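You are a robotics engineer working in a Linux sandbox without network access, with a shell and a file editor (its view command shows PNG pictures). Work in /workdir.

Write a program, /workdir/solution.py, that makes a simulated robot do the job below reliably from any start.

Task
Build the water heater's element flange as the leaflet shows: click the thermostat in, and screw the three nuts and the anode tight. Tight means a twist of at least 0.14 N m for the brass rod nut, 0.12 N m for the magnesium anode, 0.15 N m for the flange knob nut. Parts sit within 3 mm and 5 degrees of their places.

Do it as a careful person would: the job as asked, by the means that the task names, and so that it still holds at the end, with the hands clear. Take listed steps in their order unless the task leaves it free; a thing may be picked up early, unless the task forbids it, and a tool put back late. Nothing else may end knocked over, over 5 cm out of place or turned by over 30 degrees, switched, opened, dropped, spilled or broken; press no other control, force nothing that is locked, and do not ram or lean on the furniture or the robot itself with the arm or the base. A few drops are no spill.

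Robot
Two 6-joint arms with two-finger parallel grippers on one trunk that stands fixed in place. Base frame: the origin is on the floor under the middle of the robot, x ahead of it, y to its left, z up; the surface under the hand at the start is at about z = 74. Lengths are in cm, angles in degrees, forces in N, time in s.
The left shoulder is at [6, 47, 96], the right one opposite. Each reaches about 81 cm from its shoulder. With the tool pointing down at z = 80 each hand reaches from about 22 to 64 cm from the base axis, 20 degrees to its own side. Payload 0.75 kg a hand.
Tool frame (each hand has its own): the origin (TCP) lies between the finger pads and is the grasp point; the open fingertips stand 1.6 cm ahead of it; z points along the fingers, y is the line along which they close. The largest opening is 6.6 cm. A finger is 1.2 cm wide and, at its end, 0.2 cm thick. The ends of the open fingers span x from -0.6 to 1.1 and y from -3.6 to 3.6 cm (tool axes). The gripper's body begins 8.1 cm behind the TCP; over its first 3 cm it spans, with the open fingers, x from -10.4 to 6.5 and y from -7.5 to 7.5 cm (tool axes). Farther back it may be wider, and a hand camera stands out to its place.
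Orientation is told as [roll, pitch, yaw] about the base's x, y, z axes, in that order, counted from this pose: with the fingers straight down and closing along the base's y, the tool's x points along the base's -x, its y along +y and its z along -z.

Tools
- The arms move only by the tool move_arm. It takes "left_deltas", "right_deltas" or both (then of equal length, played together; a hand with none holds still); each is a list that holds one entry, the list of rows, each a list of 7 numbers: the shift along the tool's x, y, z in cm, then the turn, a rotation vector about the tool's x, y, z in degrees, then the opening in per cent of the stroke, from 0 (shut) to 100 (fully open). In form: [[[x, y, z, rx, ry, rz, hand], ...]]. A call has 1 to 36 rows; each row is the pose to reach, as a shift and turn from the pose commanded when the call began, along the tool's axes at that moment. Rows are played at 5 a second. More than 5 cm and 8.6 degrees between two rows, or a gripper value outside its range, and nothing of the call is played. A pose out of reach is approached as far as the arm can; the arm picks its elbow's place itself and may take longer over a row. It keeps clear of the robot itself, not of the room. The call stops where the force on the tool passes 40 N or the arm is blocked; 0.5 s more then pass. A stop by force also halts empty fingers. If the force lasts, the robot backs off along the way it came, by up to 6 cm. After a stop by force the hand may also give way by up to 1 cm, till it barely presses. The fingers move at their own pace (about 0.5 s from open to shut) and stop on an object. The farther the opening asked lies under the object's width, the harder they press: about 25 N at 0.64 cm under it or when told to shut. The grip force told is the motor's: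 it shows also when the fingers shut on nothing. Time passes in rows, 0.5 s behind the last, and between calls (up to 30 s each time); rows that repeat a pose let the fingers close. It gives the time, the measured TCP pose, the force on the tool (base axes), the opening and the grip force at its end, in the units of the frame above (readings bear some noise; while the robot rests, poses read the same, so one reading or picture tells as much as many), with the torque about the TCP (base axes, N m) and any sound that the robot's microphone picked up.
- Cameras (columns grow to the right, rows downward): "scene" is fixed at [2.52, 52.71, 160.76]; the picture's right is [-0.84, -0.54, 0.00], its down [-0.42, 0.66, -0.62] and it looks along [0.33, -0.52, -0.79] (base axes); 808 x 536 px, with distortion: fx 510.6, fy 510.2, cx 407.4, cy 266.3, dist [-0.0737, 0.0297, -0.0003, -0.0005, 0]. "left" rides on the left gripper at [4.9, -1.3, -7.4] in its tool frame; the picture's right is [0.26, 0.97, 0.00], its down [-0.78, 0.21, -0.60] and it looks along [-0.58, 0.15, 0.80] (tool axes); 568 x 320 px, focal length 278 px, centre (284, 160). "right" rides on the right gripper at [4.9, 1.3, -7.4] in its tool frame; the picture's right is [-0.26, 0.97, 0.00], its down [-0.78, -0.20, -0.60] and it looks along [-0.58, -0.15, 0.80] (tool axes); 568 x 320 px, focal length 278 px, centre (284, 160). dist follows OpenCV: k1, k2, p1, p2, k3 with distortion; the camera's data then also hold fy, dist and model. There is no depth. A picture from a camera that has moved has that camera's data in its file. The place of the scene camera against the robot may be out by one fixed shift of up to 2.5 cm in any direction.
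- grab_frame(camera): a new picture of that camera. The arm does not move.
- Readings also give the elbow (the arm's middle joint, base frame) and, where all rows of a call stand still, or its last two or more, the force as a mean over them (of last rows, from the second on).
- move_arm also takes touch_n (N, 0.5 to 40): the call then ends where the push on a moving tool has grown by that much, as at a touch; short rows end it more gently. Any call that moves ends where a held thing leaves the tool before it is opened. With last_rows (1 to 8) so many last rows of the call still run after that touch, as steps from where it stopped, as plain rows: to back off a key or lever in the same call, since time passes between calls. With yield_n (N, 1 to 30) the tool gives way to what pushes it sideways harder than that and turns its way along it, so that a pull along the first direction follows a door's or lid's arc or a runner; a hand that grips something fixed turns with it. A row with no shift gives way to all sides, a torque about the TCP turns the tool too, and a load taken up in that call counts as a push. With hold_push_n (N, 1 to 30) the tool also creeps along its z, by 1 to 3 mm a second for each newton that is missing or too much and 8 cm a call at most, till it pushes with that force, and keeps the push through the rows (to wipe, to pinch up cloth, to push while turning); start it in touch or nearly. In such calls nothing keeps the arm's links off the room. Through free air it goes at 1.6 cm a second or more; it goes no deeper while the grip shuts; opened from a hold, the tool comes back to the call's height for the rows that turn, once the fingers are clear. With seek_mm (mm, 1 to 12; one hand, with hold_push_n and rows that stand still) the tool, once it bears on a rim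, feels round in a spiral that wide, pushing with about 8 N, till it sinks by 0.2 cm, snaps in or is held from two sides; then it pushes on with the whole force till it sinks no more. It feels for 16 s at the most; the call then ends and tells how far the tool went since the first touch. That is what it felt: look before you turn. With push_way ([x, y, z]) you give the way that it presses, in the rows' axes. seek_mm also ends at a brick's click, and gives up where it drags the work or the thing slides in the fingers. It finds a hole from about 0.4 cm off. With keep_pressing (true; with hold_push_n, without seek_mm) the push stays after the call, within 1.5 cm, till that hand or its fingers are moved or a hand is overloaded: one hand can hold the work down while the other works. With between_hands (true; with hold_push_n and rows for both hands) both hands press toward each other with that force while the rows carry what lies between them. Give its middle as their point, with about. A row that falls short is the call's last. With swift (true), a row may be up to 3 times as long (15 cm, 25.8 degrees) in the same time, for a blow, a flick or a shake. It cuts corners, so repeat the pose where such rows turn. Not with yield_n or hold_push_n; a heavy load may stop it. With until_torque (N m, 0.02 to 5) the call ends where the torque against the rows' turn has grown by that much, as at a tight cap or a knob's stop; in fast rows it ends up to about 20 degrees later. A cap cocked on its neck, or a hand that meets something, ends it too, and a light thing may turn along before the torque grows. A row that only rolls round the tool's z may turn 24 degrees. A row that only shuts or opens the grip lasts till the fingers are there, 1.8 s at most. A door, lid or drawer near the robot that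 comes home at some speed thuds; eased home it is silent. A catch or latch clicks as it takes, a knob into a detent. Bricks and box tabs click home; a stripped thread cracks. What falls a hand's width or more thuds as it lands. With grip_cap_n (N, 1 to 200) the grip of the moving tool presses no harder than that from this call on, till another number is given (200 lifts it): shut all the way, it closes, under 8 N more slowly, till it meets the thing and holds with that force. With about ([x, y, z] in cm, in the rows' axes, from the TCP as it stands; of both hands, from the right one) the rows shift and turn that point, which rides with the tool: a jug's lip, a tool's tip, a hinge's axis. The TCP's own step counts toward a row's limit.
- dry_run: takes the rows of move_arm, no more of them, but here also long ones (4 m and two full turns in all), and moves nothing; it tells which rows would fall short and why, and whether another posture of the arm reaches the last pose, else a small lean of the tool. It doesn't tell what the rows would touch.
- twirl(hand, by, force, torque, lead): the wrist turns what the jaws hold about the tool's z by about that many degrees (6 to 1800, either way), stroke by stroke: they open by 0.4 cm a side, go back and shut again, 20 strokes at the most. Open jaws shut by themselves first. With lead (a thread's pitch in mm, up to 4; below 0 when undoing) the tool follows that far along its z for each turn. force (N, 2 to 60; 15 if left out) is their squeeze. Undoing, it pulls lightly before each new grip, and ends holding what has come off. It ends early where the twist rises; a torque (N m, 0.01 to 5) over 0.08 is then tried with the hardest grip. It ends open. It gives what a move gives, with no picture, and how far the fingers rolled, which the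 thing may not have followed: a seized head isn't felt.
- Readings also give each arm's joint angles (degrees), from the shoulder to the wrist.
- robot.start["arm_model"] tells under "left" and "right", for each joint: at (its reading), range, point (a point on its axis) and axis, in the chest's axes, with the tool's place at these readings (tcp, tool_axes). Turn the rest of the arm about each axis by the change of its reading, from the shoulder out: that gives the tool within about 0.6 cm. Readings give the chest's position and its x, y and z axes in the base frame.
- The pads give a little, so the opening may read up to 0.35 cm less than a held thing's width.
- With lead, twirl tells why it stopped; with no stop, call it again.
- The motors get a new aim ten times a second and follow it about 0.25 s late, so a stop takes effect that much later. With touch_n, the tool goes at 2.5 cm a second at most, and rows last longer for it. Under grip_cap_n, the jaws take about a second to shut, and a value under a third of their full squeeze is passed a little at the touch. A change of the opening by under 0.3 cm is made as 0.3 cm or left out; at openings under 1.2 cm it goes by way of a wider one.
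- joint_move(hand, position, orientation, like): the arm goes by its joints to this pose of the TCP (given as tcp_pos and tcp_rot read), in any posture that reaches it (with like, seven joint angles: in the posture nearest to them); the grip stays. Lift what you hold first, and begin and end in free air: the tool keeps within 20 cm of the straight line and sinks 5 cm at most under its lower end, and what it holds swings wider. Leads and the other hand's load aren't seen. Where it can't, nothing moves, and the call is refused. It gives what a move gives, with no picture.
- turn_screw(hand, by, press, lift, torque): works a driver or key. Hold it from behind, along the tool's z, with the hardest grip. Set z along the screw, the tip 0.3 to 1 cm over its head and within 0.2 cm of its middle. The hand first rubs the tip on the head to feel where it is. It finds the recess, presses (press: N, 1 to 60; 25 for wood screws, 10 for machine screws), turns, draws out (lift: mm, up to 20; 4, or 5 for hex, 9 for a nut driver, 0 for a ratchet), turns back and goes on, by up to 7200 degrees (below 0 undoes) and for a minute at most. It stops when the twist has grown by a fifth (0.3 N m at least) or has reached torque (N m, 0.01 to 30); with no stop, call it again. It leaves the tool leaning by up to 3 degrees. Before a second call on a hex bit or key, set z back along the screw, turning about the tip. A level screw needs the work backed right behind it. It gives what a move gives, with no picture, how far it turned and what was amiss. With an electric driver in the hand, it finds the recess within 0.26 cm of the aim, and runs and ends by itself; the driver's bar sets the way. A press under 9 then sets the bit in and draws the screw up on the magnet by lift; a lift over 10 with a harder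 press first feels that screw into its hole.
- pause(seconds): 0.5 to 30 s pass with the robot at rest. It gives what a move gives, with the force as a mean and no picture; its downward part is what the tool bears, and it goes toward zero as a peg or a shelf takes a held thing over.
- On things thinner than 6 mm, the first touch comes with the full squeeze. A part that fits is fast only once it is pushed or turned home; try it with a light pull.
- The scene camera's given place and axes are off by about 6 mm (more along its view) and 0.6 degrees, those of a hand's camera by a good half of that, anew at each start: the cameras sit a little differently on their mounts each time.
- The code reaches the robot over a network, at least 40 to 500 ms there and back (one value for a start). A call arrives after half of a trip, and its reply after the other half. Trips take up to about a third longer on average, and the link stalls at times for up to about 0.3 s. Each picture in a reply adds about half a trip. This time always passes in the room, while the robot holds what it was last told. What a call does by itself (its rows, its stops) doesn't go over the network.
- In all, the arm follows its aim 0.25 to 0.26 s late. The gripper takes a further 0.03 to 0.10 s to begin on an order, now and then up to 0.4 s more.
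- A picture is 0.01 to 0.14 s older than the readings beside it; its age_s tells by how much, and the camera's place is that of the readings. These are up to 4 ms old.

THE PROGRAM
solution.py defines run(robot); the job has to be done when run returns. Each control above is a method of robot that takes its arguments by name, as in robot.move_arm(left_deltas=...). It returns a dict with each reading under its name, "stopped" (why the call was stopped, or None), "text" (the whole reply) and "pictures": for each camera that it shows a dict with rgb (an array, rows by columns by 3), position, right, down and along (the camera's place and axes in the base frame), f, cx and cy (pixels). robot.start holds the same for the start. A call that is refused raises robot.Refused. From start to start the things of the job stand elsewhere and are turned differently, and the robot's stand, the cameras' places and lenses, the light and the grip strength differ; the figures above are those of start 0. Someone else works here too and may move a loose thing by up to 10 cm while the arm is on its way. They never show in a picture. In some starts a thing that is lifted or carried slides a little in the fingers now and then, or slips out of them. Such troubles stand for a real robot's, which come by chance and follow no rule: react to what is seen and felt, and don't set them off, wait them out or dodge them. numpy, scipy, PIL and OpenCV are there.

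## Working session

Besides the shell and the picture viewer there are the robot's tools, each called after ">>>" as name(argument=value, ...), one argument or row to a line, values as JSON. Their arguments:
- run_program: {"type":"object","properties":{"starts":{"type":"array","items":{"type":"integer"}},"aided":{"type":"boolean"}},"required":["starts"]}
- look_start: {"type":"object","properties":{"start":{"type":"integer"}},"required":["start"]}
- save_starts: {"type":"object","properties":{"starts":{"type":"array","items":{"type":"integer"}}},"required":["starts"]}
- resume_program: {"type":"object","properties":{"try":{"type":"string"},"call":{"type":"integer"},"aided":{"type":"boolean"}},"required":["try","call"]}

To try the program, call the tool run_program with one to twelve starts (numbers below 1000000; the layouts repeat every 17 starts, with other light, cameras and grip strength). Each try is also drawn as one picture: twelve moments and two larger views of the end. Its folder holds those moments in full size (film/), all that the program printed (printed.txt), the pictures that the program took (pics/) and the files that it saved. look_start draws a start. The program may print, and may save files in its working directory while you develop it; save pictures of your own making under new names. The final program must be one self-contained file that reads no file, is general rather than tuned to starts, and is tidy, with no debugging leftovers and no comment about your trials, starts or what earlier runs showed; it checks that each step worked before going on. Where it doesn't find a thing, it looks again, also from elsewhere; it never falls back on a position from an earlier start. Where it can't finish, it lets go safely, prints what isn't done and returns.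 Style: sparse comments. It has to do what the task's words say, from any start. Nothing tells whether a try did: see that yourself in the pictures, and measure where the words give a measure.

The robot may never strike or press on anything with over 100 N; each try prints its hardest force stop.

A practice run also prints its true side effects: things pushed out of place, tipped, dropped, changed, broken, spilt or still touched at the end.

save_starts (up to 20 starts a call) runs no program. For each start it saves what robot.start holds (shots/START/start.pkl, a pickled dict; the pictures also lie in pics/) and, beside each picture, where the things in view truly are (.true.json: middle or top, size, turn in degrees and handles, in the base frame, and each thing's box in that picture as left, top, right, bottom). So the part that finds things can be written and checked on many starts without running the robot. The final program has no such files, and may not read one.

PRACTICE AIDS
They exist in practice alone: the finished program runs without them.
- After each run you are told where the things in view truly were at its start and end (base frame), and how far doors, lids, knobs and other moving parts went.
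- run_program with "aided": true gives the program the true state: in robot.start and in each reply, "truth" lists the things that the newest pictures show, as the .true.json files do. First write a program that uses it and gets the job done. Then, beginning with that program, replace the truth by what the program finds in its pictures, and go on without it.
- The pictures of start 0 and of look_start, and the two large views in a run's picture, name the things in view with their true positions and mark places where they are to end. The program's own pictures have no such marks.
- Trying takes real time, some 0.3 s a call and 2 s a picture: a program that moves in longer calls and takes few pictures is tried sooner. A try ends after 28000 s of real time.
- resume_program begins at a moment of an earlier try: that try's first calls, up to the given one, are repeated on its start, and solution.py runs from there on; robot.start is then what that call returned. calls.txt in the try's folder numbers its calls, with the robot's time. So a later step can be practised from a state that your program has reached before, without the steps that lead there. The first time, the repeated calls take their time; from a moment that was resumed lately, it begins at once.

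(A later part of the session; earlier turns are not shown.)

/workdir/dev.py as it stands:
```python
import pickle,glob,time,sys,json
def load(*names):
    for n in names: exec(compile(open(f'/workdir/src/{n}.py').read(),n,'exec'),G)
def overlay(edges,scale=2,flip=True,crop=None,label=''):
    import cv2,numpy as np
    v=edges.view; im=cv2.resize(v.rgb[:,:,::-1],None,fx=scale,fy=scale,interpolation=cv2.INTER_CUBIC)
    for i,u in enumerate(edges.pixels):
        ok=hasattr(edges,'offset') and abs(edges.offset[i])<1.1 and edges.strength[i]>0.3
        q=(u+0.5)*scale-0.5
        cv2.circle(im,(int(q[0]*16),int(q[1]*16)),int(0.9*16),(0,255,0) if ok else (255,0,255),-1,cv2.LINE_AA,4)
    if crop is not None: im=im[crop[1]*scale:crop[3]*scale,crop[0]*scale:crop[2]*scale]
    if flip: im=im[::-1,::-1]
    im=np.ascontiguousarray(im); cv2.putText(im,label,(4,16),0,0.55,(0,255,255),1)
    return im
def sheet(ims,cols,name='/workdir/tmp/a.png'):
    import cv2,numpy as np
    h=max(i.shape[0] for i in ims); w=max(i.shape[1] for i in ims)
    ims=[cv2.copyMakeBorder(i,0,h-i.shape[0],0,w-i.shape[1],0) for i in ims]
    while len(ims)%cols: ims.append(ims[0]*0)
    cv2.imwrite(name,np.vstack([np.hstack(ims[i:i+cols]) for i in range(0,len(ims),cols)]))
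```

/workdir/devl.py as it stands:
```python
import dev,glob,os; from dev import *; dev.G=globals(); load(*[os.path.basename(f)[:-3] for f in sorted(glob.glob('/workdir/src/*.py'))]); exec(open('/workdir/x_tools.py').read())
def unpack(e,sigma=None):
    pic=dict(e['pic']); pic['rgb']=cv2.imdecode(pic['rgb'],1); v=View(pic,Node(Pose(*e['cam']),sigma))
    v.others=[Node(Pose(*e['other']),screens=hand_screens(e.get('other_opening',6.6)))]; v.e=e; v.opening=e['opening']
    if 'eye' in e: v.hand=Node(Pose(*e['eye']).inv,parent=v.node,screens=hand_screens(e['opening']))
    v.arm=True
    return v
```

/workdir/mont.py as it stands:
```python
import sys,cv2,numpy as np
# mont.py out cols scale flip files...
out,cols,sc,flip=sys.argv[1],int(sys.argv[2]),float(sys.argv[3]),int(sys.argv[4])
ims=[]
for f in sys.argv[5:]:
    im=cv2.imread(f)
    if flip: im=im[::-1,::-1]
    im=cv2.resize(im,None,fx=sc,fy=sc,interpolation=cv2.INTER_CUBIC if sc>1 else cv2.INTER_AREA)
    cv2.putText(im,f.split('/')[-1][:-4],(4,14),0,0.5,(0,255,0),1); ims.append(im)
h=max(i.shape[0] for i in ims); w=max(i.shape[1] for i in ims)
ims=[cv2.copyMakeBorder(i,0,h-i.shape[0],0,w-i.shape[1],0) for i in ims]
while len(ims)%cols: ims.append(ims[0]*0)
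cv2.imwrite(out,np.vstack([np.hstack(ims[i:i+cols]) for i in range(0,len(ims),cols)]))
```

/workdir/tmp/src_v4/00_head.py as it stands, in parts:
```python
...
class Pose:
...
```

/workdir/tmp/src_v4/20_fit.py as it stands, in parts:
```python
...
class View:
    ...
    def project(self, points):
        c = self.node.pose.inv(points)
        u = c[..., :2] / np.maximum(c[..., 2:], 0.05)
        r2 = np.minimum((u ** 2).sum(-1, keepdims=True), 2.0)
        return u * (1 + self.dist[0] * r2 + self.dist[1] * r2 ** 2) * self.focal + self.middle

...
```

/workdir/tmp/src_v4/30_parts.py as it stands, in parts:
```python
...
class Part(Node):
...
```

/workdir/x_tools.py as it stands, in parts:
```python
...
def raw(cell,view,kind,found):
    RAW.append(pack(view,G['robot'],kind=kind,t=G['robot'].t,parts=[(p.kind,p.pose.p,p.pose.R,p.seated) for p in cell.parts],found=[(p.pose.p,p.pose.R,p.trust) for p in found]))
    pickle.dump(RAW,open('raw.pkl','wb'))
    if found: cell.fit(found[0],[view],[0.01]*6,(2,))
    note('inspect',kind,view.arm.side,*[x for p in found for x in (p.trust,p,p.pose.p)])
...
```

View /workdir/tmp/m.png

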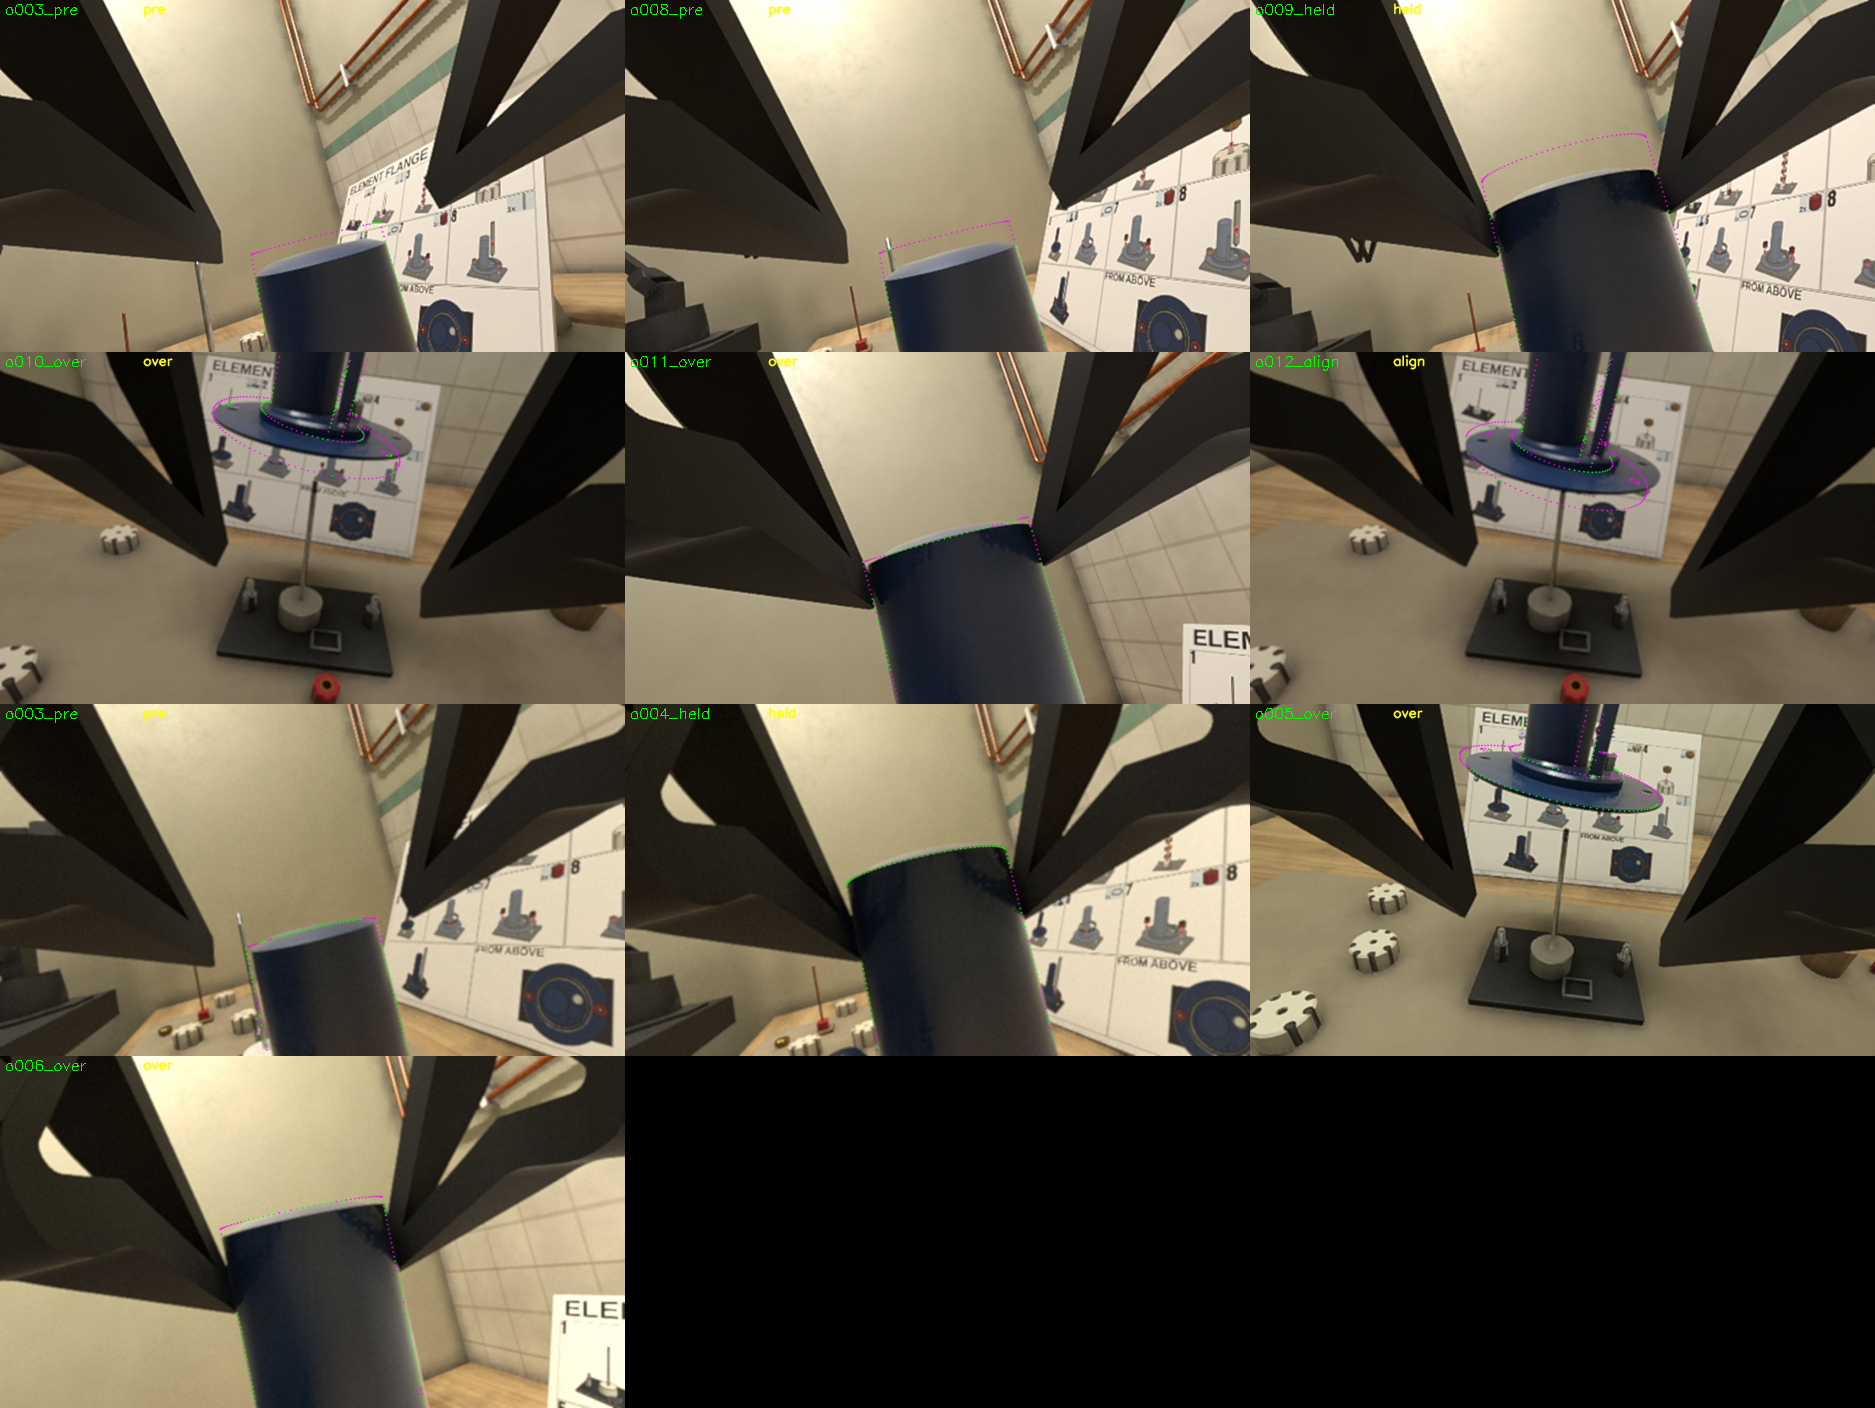

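```bash
cd /workdir && cat runs/027_start48/notes.txt | cut -c1-170
```

```text
layout 14
===== finding the carrier 0
g89(-11,-41) b71(-23,24) k53(-24,-29) b62(-3,23) b77(-0,34) a84(7,-34) b64(-10,25) n80(-19,3) f70(-6,-21) t72(-9,35) t62(-9,33) b73(-12,3) k64(-12,-3)
CHECKPOINT finding_the_carrier call 34
===== knob nut 1 91.6
  97 #36/1 inspect knob right 0.70 err [-0.01  0.01 -0.14] yaw 0.0/-6.0 lean 0.0/0 [-11.61  -3.3   -0.14]
  97 #36/2 seen 0.70 err [-0.01  0.01 -0.14] yaw 0.0/-6.0 lean 0.0/0 [-11.61  -3.3   -0.14]
  97 #36/2 plan knob 0.89 left 0 42 -10.00 [0.  7.  4.7]
 112 #40/3 pre 0.66 err [ 0.2   0.   -0.13] yaw 0.0/-6.0 lean 0.1/0
 117 #43/3 shut 2.42 [ 0.16 -0.28  0.12 -0.55 -0.39  0.09]
 119 #45/4 held 0.67 err [ 0.15 -0.02 -0.05] yaw 0.3/-6.0 lean 0.2/1
 128 #49/6 over 0.67 err [-0.01 -0.04 -0.  ] yaw -9.9/-16.0 lean 0.6/1 [-0.11  0.07  4.    0.54  0.25  0.13]
 134 #54/8 align 0.65 err [ 0.03 -0.01 -0.08] yaw -10.0/-16.0 lean 0.2/1 [-0.07  0.1   1.32  0.22  0.07 -0.  ]
 141 #59/10 align 0.64 err [-0.03 -0.05 -0.01] yaw -10.0/-16.0 lean 0.2/1 [-0.13  0.06  1.39  0.21  0.08  0.01]
 143 #60/10 plain [-0.01  0.02  0.04  0.21 -0.13 -0.2 ] 2.42 F[1.2, -0.6, 2.1] M[0.07, -0.04, 0.1]
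 144 #63/12 check 0.69 err [ 0.11 -0.02 -0.1 ] yaw -10.5/-17.0 lean 0.6/0 [ 0.01 -0.01 -0.1   0.53 -0.18 -0.49]
 149 #66/12 strokes left -10 70 24
 163 #71/13 turns 0.73 err [ 0.08 -0.11 -0.16] yaw 0.0/-17.0 lean 0.0/0 [0.08 6.99 4.54] (277.17 0.87) [ 0.06 -0.05  0.02] [0.85 1.37 0.64]
 182 #75/14 turns 0.74 err [ 0.03 -0.04 -0.08] yaw 0.0/-6.0 lean 0.0/0 [0.03 6.96 4.22] (256.84 0.88) [ 0.02 -0.04 -0.04] [0.84 1.4  0.76]
 201 #79/15 turns 0.78 err [ 0.02 -0.02 -0.13] yaw 0.0/36.0 lean 0.0/0 [0.02 6.98 3.87] (253.63 0.87) [ 0.01  0.02 -0.02] [0.81 1.39 0.76]
 220 #83/16 turns 0.78 err [-0.06  0.06 -0.04] yaw 0.0/268.0 lean 0.0/0 [-0.04  7.06  3.86] (236.15 0.80) [ 0.06 -0.06 -0.12] [0.68 1.78 1.46]
 227 #86/16 twist 19.23 [ 0.15  0.05 -0.05] 2.26 F[0.6, 0.3, -3.4] M[-0.4, -0.13, -0.26] stopped in row 7 (left hand): the torque grew by the amount asked; the commanded 
 233 #91/17 turns 0.80 err [-0.03 -0.01 -0.07] yaw 0.0/263.0 lean 0.0/0 [0.01 6.99 3.83] (277.19 0.85) [ 0.06  0.02 -0.17] [0.6  1.91 1.95]
 239 #94/17 twist 3.62 [ 0.    0.1  -0.09] 2.45 F[-2.8, 2.9, -3.0] M[-0.29, -0.08, -0.26] stopped in row 4 (left hand): the torque grew by the amount asked; the commanded
 245 #99/18 turns 0.79 err [-0.04 -0.   -0.06] yaw 0.0/261.0 lean 0.0/0 [0.   7.   3.84] (278.86 0.87) [ 0.02 -0.02 -0.22] [0.53 1.96 2.39]
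CHECKPOINT knob_nut_1 call 100
===== knob nut 2 247.9
 250 #102/19 inspect knob right 0.68 err [-0.26  0.04  0.07] yaw -165.2/194.0 lean 90.0/90 [-23.3  -27.93   0.37]
 256 #104/20 inspect knob right 0.76 err [-0.11 -0.08  0.07] yaw -167.9/194.0 lean 90.0/90 [-23.14 -28.1    0.37]
 256 #104/21 seen 0.76 err [-0.11 -0.08  0.07] yaw -167.9/194.0 lean 90.0/90 [-23.14 -28.1    0.37]
 256 #104/21 plan knob 0.65 right 0 90 90.00 [-16.7 -13.2   1.3]
 270 #107/22 pre 0.75 err [-0.1   0.13  0.  ] yaw -168.0/194.0 lean 90.0/90
 275 #110/22 shut 2.26 [-0.04 -0.01 -0.09  0.05 -0.05  0.56]
 276 #112/23 held 0.78 err [-0.2   0.07 -0.2 ] yaw -167.5/194.0 lean 90.3/90
 281 #114/24 carried 0.77 err [-0.08  0.08 -0.3 ] yaw 90.2/92.0 lean 89.9/90
 292 #122/25 inspect knob right 0.67 err [-0.17 -0.14  0.09] yaw 90.4/91.0 lean 90.0/90 [-16.9  -13.56   1.29]
 296 #124/26 inspect knob right 0.75 err [-0.06 -0.08  0.04] yaw 89.3/91.0 lean 90.0/90 [-16.81 -13.51   1.24]
 296 #124/27 seen 0.75 err [-0.06 -0.08  0.04] yaw 89.3/91.0 lean 90.0/90 [-16.81 -13.51   1.24]
 296 #124/27 plan knob 0.76 left 0 57 -20.00 [ 0.  -7.   4.7]
 311 #127/28 pre 0.69 err [-0.12 -0.05 -0.04] yaw 88.9/91.0 lean 90.0/90
 316 #130/28 shut 2.26 [ 0.06 -0.12  0.08 -0.07 -0.27  0.1 ]
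 317 #132/29 held 0.83 err [-0.08  0.03  0.2 ] yaw 88.1/91.0 lean 90.0/90
 331 #136/31 over 0.59 err [ 0.09 -0.05 -0.07] yaw -20.0/4.0 lean 3.7/0 [ 0.02 -0.16  3.53 -0.62 -3.62  0.02]
 339 #141/33 align 0.67 err [ 0.02 -0.09 -0.06] yaw -19.9/4.0 lean 0.1/3 [-0.02  0.01  1.34 -0.11  0.03  0.07]
 341 #142/33 plain [ 0.1  -0.02  0.48 -0.34 -0.48  0.02] 2.29 F[0.5, -1.5, 4.5] M[0.01, -0.03, 0.14]
 342 #145/35 check 0.61 err [-0.   -0.05 -0.07] yaw -20.0/4.0 lean 0.4/3 [ 0.06  0.04  0.13 -0.36 -0.25  0.05]
 347 #148/35 strokes right 80 70 34
 364 #154/36 turns 0.71 err [ 0.02  0.07 -0.14] yaw 0.0/4.0 lean 0.0/0 [ 0.07 -6.93  4.56] (160.85 0.78) [ 0.07 -0.09  0.04] [0.47 1.94 2.44]
 383 #158/37 turns 0.71 err [-0.02  0.03 -0.08] yaw -0.0/63.0 lean 0.0/0 [ 0.04 -6.97  4.22] (145.24 0.79) [-0.11 -0.02  0.  ] [0.47 1.93 2.44]
 402 #162/38 turns 0.66 err [ 0.09  0.05 -0.15] yaw -0.0/119.0 lean 0.0/0 [ 0.05 -6.96  3.85] (172.81 0.81) [0.02 0.01 0.04] [0.49 1.92 2.57]
 421 #166/39 turns 0.21 err [-0.11  0.07 -0.61] yaw 0.0/16.0 lean 0.0/0 [-0.06 -6.94  3.29] (100.73 0.55) [ 0.04 -0.   -0.01] [0.49 1.92 2.57]
Attempt 1: the knob does not show on its thread
 421 #166/39 TROUBLE the knob does not show on its thread
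 426 #170/40 strokes right 80 70 34
 432 #175/41 turns 0.64 err [-0.05  0.   -0.05] yaw -0.0/16.0 lean 0.0/0 [-0.01 -7.    3.85] (121.14 0.68) [-0.07  0.1   0.06] [-0.03  1.41 -0.84]
 452 #179/42 turns 0.23 err [-0.14  0.06 -0.7 ] yaw 0.0/10.0 lean 0.0/0 [-0.12 -6.87  3.2 ] (73.42 0.41) [-0.04  0.03  0.  ] [-0.03  1.41 -0.84]
Attempt 2: the knob does not show on its thread
 452 #179/42 TROUBLE the knob does not show on its thread
 457 #183/43 strokes right 80 70 34
 463 #188/44 turns 0.69 err [-0.1  -0.09 -0.03] yaw 0.0/10.0 lean 0.0/0 [-0.08 -7.02  3.87] (96.80 0.61) [-0.18  0.11  0.01] [-0.65  0.93 -4.37]
 482 #192/45 turns 0.69 err [-0.07 -0.07 -0.02] yaw -0.0/7.0 lean 0.0/0 [-0.08 -7.05  3.88] (124.14 0.64) [-0.13  0.02  0.09] [-1.16  0.59 -7.57]
 489 #195/45 twist 9.20 [-0.15  0.07  0.02] 2.29 F[0.1, 1.2, -4.4] M[0.05, -0.37, -0.3] stopped in row 4 (right hand): the torque grew by the amount asked; the commanded 
 495 #200/46 turns 0.72 err [ 0.    0.13 -0.07] yaw -0.0/-3.0 lean 0.0/0 [ 0.01 -6.95  3.83] (157.16 0.78) [-0.15  0.1   0.09] [-1.28  0.54 -8.03]
 503 #203/46 twist 8.76 [-0.05 -0.02  0.06] 2.29 F[-0.6, 1.2, -4.9] M[0.02, -0.47, -0.27] stopped in row 5 (right hand): the torque grew by the amount asked; the commande
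 509 #208/47 turns 0.76 err [ 0.    0.13 -0.07] yaw -0.0/-5.0 lean 0.0/0 [ 0.01 -6.95  3.83] (164.69 0.79) [-0.11  0.07  0.07] [-1.26  0.49 -8.17]
CHECKPOINT knob_nut_2 call 209
```

```bash
cd /workdir && cat runs/027_start40/notes.txt | cut -c1-150 | awk 'NR<=95'
```

```text
layout 6
===== finding the carrier 0
b72(-19,19) a68(7,-36) t72(-9,34) b62(-4,35) b53(5,32) g84(-4,-39) n56(-4,29) k47(-24,-5) b83(-17,37) b51(28,-9) f64(2,-22) k72(-14,-7) b59(-11,5)
CHECKPOINT finding_the_carrier call 36
===== knob nut 2 94.2
  98 #38/1 inspect knob right 0.70 err [-0.02  0.01 -0.09] yaw -0.0/221.0 lean 0.1/0 [-14.12  -7.19  -0.09]
  98 #38/2 seen 0.70 err [-0.02  0.01 -0.09] yaw -0.0/221.0 lean 0.1/0 [-14.12  -7.19  -0.09]
  98 #38/2 plan knob 0.89 right 150 42 10.00 [ 0.  -7.   4.7]
 107 #41/3 pre 0.79 err [-0.15  0.18 -0.1 ] yaw 0.0/221.0 lean 0.1/0
 112 #44/3 shut 2.28 [ 0.08  0.03  0.1   0.35 -0.01  0.1 ]
 114 #46/4 held 0.74 err [-0.15  0.24 -0.01] yaw -0.0/218.0 lean 0.4/0
 128 #50/6 over 0.77 err [ 0.05 -0.04 -0.06] yaw -140.2/78.0 lean 0.4/0 [-0.35 -0.13  3.54  0.11  0.4  -0.23]
 132 #54/8 align 0.74 err [ 0.09 -0.03 -0.02] yaw -140.1/78.0 lean 0.1/0 [-0.01 -0.03  1.48 -0.09  0.06 -0.1 ]
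 134 #55/8 plain [ 0.09 -0.1   0.01 -0.1  -0.07 -0.19] 2.28 F[0.2, 0.2, 1.7] M[-0.05, 0.0, -0.12]
 135 #58/10 check 0.73 err [ 0.06 -0.05 -0.1 ] yaw -140.5/78.0 lean 0.2/0 [ 0.06 -0.05 -0.1   0.06  0.14 -0.51]
 140 #61/10 strokes right 80 70 24
 148 #65/11 turns 0.64 err [ 0.04  0.05 -0.15] yaw -0.0/78.0 lean 0.0/0 [ 0.04 -6.95  4.55] (203.51 0.81) [-0.02 -0.01 -0.06] [-1.35 -1.04  0.47]
 167 #69/12 turns 0.79 err [ 0.06  0.07 -0.17] yaw -0.0/222.0 lean 0.0/0 [ 0.06 -6.93  4.23] (215.69 0.78) [ 0.   -0.05  0.05] [-1.35 -1.05  0.46]
 186 #73/13 turns 0.67 err [ 0.02  0.06 -0.15] yaw -0.0/39.0 lean 0.0/0 [ 0.02 -6.94  3.95] (224.31 0.82) [ 0.18 -0.04  0.01] [-1.36 -1.09  0.46]
 205 #77/14 turns 0.67 err [ 0.07  0.01 -0.08] yaw -0.0/30.0 lean 0.0/0 [ 0.01 -6.99  3.82] (191.41 0.73) [ 0.04 -0.12  0.07] [-1.68 -1.34 -1.55]
 222 #81/15 turns 0.67 err [ 0.01 -0.03 -0.07] yaw -0.0/26.0 lean 0.0/0 [ 0.02 -7.05  3.83] (184.50 0.70) [ 0.1  -0.04 -0.04] [-2.1  -1.7  -4.48]
 229 #84/15 twist 6.37 [-0.03  0.11  0.01] 2.45 F[-0.4, -0.4, -3.3] M[0.05, -0.21, -0.17] stopped in row 4 (right hand): the torque grew by the amount
 235 #89/16 turns 0.78 err [ 0.02  0.01 -0.06] yaw -0.0/18.0 lean 0.0/0 [ 0.03 -7.01  3.84] (208.30 0.77) [-0.02  0.03  0.07] [-2.17 -1.73 -4.68]
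 241 #92/16 twist 7.06 [-0.    0.12  0.02] 2.4 F[-1.1, 0.4, -3.6] M[0.03, -0.18, -0.06] stopped in row 4 (right hand): the torque grew by the amount a
 247 #97/17 turns 0.78 err [ 0.11  0.04 -0.07] yaw -0.0/13.0 lean 0.0/0 [ 0.03 -7.    3.83] (205.56 0.77) [-0.1   0.04 -0.  ] [-2.2  -1.75 -4.91]
CHECKPOINT knob_nut_2 call 98
===== knob nut 1 250.0
 256 #101/17 inspect knob right
 309 #121/18 inspect knob right 0.61 err [ 0.   -0.19  0.07] yaw -177.1/-2.0 lean 90.0/90 [-21.61  -6.74   0.37]
 317 #123/19 inspect knob right 0.80 err [-0.21 -0.1   0.1 ] yaw -174.0/-2.0 lean 90.0/90 [-21.83  -6.59   0.4 ]
 317 #123/20 seen 0.80 err [-0.21 -0.1   0.1 ] yaw -174.0/-2.0 lean 90.0/90 [-21.83  -6.59   0.4 ]
 317 #123/20 plan knob 0.65 right 0 110 60.00 [-17.3   -3.04   1.3 ]
 332 #126/21 pre 0.69 err [0.01 0.03 0.04] yaw -177.3/-2.0 lean 90.0/90
 339 #130/21 shut 2.28 [ 0.28 -0.05 -0.19  0.49 -0.14 -0.3 ]
 341 #132/22 held 0.70 err [-0.12 -0.02 -0.19] yaw -178.3/-3.0 lean 90.3/91
 348 #134/23 carried 0.58 err [ 0.24  0.19 -0.33] yaw 59.3/234.0 lean 89.7/90
 362 #143/24 inspect knob right 0.66 err [-0.15 -0.14  0.09] yaw -120.8/234.0 lean 90.0/90 [-15.45  -1.91   1.29]
 366 #145/25 inspect knob right 0.65 err [-0.03 -0.2   0.11] yaw -121.0/234.0 lean 90.0/90 [-15.33  -1.97   1.31]
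 366 #145/26 seen 0.65 err [-0.03 -0.2   0.11] yaw -121.0/234.0 lean 90.0/90 [-15.33  -1.97   1.31]
 366 #145/26 plan knob 0.60 left 0 70 -100.00 [0.  7.  4.7]
 381 #149/27 pre 0.47 err [0.06 0.12 0.11] yaw -121.1/234.0 lean 90.0/90
 386 #153/27 shut 2.28 [ 0.22 -0.21  0.74 -0.41  0.07 -0.82]
 388 #155/28 held 0.46 err [ 0.02 -0.11 -0.63] yaw -120.6/233.0 lean 87.2/87
 404 #159/30 over 0.55 err [-0.1  -0.03 -0.04] yaw -99.0/-80.0 lean 2.1/177 [ 0.02 -0.15  4.86  2.04 -0.64  1.01]
 413 #165/32 align 0.57 err [-0.09  0.05 -0.06] yaw -99.6/-81.0 lean 0.5/179 [-0.08 -0.02  1.64  0.03 -0.46  0.38]
 417 #166/32 plain [-0.06 -0.04 -0.05 -0.16 -0.2   0.79] 2.28 F[-2.3, -0.2, 4.1] M[-0.14, 0.05, -0.05]
 418 #169/34 check 0.48 err [-0.08  0.01 -0.14] yaw -99.2/-80.0 lean 0.2/179 [-0.09  0.04 -0.04 -0.09 -0.22  0.81]
 424 #172/34 strokes left -70 70 34
 439 #177/35 turns 0.48 err [-0.02  0.16 -0.17] yaw -0.0/-80.0 lean 0.0/180 [-0.02  7.08  3.43] (266.23 0.86) [-0.13 -0.12 -0.38] [-2.27 -1.77 -4.73]
 445 #179/36 turns 0.50 err [-0.01  0.15 -0.12] yaw -0.0/-48.0 lean 0.0/180 [0.09 7.09 3.48] (228.78 0.92) [-0.1  -0.28 -0.17] [-2.3  -1.76 -4.69]
 454 #182/36 twist 69.55 [0.05 0.08 0.27] 2.3 F[-3.4, 2.0, 1.9] M[-0.04, 0.0, 0.0] None 
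 460 #186/37 turns 0.50 err [-0.12  0.08 -0.13] yaw -0.0/240.0 lean 0.0/180 [-0.03  7.12  3.47] (279.42 0.91) [-0.14 -0.33 -0.1 ] [-2.27 -1.79 -4.67]
 466 #188/38 turns 0.42 err [ 0.01  0.09 -0.14] yaw -0.0/263.0 lean 0.0/180 [0.09 7.12 3.46] (250.08 0.89) [-0.07 -0.28 -0.24] [-2.3  -1.79 -4.7 ]
 475 #191/38 twist 69.83 [0.09 0.06 0.02] 2.28 F[-6.2, 5.3, 1.5] M[-0.05, -0.09, 0.11] None 
 480 #195/39 turns 0.50 err [-0.06  0.09 -0.13] yaw -0.0/193.0 lean 0.0/180 [0.02 7.12 3.47] (266.26 0.90) [-0.16 -0.28 -0.11] [-2.28 -1.79 -4.66]
 487 #197/40 turns 0.40 err [-0.04  0.19 -0.13] yaw -0.0/265.0 lean 0.0/180 [0.06 7.12 3.47] (256.38 0.89) [ 0.03 -0.19 -0.09] [-2.28 -1.78 -4.7 ]
 496 #200/40 twist 70.01 [0.11 0.13 0.2 ] 2.3 F[-7.2, 4.8, 0.4] M[-0.09, -0.06, 0.1] None 
 501 #204/41 turns 0.46 err [-0.01  0.06 -0.14] yaw -0.0/194.0 lean 0.0/180 [-0.04  7.1   3.46] (276.87 0.89) [-0.13 -0.33 -0.09] [-2.29 -1.78 -4.73]
 507 #206/42 turns 0.42 err [ 0.    0.08 -0.13] yaw -0.0/-56.0 lean 0.0/180 [0.07 7.13 3.47] (244.24 0.90) [-0.09 -0.26 -0.13] [-2.27 -1.78 -4.75]
 517 #209/42 twist 69.34 [-0.02  0.03  0.25] 2.3 F[-5.9, 4.1, 1.1] M[-0.05, -0.07, 0.07] None 
 522 #213/43 turns 0.48 err [ 0.02  0.1  -0.13] yaw -0.0/235.0 lean 0.0/180 [-0.02  7.13  3.47] (282.42 0.90) [-0.12 -0.34 -0.14] [-2.26 -1.77 -4.73]
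 528 #215/44 turns 0.49 err [-0.05  0.1  -0.16] yaw 0.0/-26.0 lean 0.0/180 [0.03 7.05 3.44] (234.11 0.90) [-0.17 -0.3  -0.17] [-2.26 -1.78 -4.76]
 538 #218/44 twist 69.35 [0.05 0.04 0.09] 2.43 F[-6.8, 4.4, 0.8] M[-0.09, -0.08, 0.07] None 
 543 #222/45 turns 0.43 err [ 0.11  0.12 -0.12] yaw -0.0/265.0 lean 0.0/180 [-0.02  7.15  3.48] (267.14 0.89) [-0.22 -0.31 -0.08] [-2.25 -1.77 -4.74]
 549 #224/46 turns 0.40 err [ 0.03  0.16 -0.13] yaw -0.0/-45.0 lean 0.0/180 [0.11 7.1  3.47] (245.43 0.89) [-0.11 -0.28 -0.08] [-2.26 -1.76 -4.78]
 560 #227/46 twist 69.43 [0.03 0.02 0.23] 2.3 F[-6.4, 5.2, 1.1] M[-0.09, -0.06, 0.09] None 
 565 #231/47 turns 0.46 err [-0.03  0.08 -0.15] yaw -0.0/241.0 lean 0.0/180 [-0.06  7.12  3.45] (281.99 0.91) [-0.16 -0.28 -0.07] [-2.25 -1.76 -4.73]
 571 #233/48 turns 0.48 err [ 0.04  0.09 -0.15] yaw 0.0/-46.0 lean 0.0/180 [0.12 7.04 3.45] (230.42 0.89) [-0.15 -0.25  0.02] [-2.27 -1.76 -4.78]
 581 #236/48 twist 69.35 [ 0.02 -0.01  0.38] 2.3 F[-5.6, 4.3, 1.0] M[-0.09, -0.05, 0.09] None 
 587 #240/49 turns 0.47 err [ 0.06  0.09 -0.14] yaw -0.0/241.0 lean 0.0/180 [0.02 7.12 3.46] (281.65 0.91) [-0.24 -0.25  0.01] [-2.26 -1.77 -4.69]
 593 #242/50 turns 0.48 err [ 0.05  0.09 -0.17] yaw 0.0/-45.0 lean 0.0/180 [0.12 7.04 3.43] (235.32 0.88) [-0.24 -0.25 -0.15] [-2.23 -1.73 -4.56]
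 602 #245/50 twist 69.15 [0.07 0.11 0.21] 2.31 F[-2.4, 2.3, 1.6] M[-0.01, 0.02, 0.01] None 
 607 #249/51 turns 0.48 err [-0.02  0.03 -0.14] yaw -0.0/243.0 lean 0.0/180 [-0.06  7.07  3.46] (274.35 0.91) [-0.22 -0.26 -0.01] [-2.24 -1.75 -4.68]
 613 #251/52 turns 0.36 err [ 0.    0.07 -0.14] yaw -0.0/-58.0 lean 0.0/180 [0.07 7.12 3.46] (224.96 0.89) [-0.28 -0.24 -0.06] [-2.26 -1.77 -4.76]
 623 #254/52 twist 68.87 [0.05 0.15 0.3 ] 2.3 F[-6.3, 4.1, 0.6] M[-0.09, -0.08, 0.1] None 
 628 #258/53 turns 0.47 err [ 0.01  0.1  -0.13] yaw -0.0/235.0 lean 0.0/180 [-0.02  7.13  3.47] (284.94 0.92) [-0.2  -0.3  -0.03] [-2.25 -1.78 -4.71]
 634 #260/54 turns 0.46 err [ 0.03  0.1  -0.15] yaw 0.0/-43.0 lean 0.0/180 [0.11 7.05 3.45] (244.37 0.91) [-0.1  -0.3  -0.01] [-2.26 -1.76 -4.76]
 643 #263/54 twist 69.16 [0.08 0.1  0.36] 2.36 F[-6.8, 5.3, 0.6] M[-0.1, -0.11, 0.11] None 
 649 #267/55 turns 0.46 err [-0.02  0.03 -0.16] yaw 0.0/245.0 lean 0.0/180 [-0.05  7.07  3.44] (279.43 0.91) [-0.19 -0.3  -0.02] [-2.25 -1.75 -4.72]
 655 #269/56 turns 0.38 err [ 0.07  0.14 -0.14] yaw -0.0/-48.0 lean 0.0/180 [0.04 7.08 3.46] (248.71 0.90) [-0.05 -0.32 -0.13] [-2.24 -1.74 -4.75]
 664 #272/56 twist 69.35 [ 0.08 -0.    0.21] 2.3 F[-7.1, 4.2, 0.4] M[-0.09, -0.09, 0.11] None 
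 669 #276/57 turns 0.53 err [ 0.03  0.02 -0.14] yaw -0.0/240.0 lean 0.0/180 [-0.    7.06  3.46] (279.11 0.92) [-0.27 -0.38 -0.02] [-2.24 -1.73 -4.76]
 676 #278/58 turns 0.48 err [ 0.03  0.11 -0.14] yaw -0.0/-40.0 lean 0.0/180 [0.1  7.05 3.46] (248.57 0.89) [-0.14 -0.24  0.04] [-2.26 -1.72 -4.85]
 685 #281/58 twist 68.97 [0.08 0.09 0.33] 2.4 F[-6.4, 4.6, 0.7] M[-0.05, -0.11, 0.09] None 
 690 #285/59 turns 0.45 err [ 0.03  0.1  -0.14] yaw -0.0/249.0 lean 0.0/180 [-0.01  7.14  3.46] (288.51 0.91) [-0.2  -0.29 -0.02] [-2.24 -1.74 -4.77]
 696 #287/60 turns 0.46 err [ 0.05  0.01 -0.16] yaw 0.0/-45.0 lean 0.0/180 [0.12 7.06 3.44] (245.31 0.90) [-0.15 -0.27 -0.16] [-2.24 -1.74 -4.84]
 705 #290/60 twist 68.99 [-0.03 -0.05  0.31] 2.35 F[-7.5, 5.7, 0.9] M[-0.08, -0.09, 0.08] None 
 711 #294/61 turns 0.44 err [ 0.   -0.   -0.15] yaw 0.0/244.0 lean 0.0/180 [-0.03  7.03  3.45] (276.08 0.91) [-0.23 -0.22 -0.06] [-2.24 -1.74 -4.77]
 717 #296/62 turns 0.39 err [ 0.02  0.06 -0.13] yaw -0.0/-4.0 lean 0.0/180 [0.08 7.11 3.47] (236.40 0.90) [-0.15 -0.16  0.01] [-2.23 -1.75 -4.81]
 726 #299/62 twist 68.84 [0.15 0.12 0.26] 2.28 F[-6.3, 4.9, 1.4] M[-0.08, -0.14, 0.12] None 
 732 #303/63 turns 0.48 err [-0.03  0.08 -0.14] yaw -0.0/-78.0 lean 0.0/180 [0.03 7.12 3.46] (281.16 0.91) [-0.24 -0.28 -0.  ] [-2.2  -1.75 -4.77]
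 738 #305/64 turns 0.42 err [ 0.01  0.07 -0.13] yaw -0.0/-12.0 lean 0.0/180 [0.07 7.11 3.47] (244.46 0.90) [-0.15 -0.23 -0.09] [-2.22 -1.74 -4.82]
 747 #308/64 twist 68.91 [0.07 0.08 0.16] 2.31 F[-6.5, 4.9, 1.3] M[-0.08, -0.08, 0.09] None 
 752 #312/65 turns 0.46 err [ 0.03  0.11 -0.14] yaw -0.0/-81.0 lean 0.0/180 [-0.01  7.14  3.46] (277.41 0.91) [-0.23 -0.26 -0.03] [-2.22 -1.73 -4.76]
 758 #314/66 turns 0.46 err [ 0.03  0.01 -0.14] yaw 0.0/1.0 lean 0.0/180 [0.09 7.06 3.46] (252.72 0.91) [-0.09 -0.27  0.05] [-2.22 -1.73 -4.83]
```

```bash
cd /workdir && cat > an30.py <<'E'
from devl import *
import sys
out=[]
for f,kinds in (('027_start40','knob'),('027_start48','knob'),('027_start45','nut'),('027_start42','knob')):
    for e in pickle.load(open(f'runs/{f}/raw.pkl','rb')):
        if e['kind']!=kinds or not e['found']: continue
        v=unpack(e); p=Part(e['kind'],Pose(*e['found'][0][:2])); u=v.project(p.middle).round().astype(int)
        im=cv2.getRectSubPix(v.rgb,(70,70),(float(u[0]),float(u[1])))[::-1,::-1,::-1]
        im=np.ascontiguousarray(cv2.resize(im,None,fx=5,fy=5,interpolation=cv2.INTER_CUBIC)); cv2.putText(im,f[-2:]+' t%d'%e['t'],(4,18),0,0.6,(0,255,0),1); out.append(im)
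while len(out)%5: out.append(out[0]*0)
cv2.imwrite('tmp/m.png',np.vstack([np.hstack(out[i:i+5]) for i in range(0,len(out),5)]))
E
python an30.py; d=runs/027_start40; e=runs/027_start48; python mont.py tmp/m2.png 3 0.55 0 $d/o020*.jpg $d/o021*.jpg $d/o027*.jpg $d/o029*.jpg $e/o021*.jpg $e/o022*.jpg $e/o028*.jpg $e/o029*.jpg runs/027_start45/o004*.jpg
```

```text
(no output)
```

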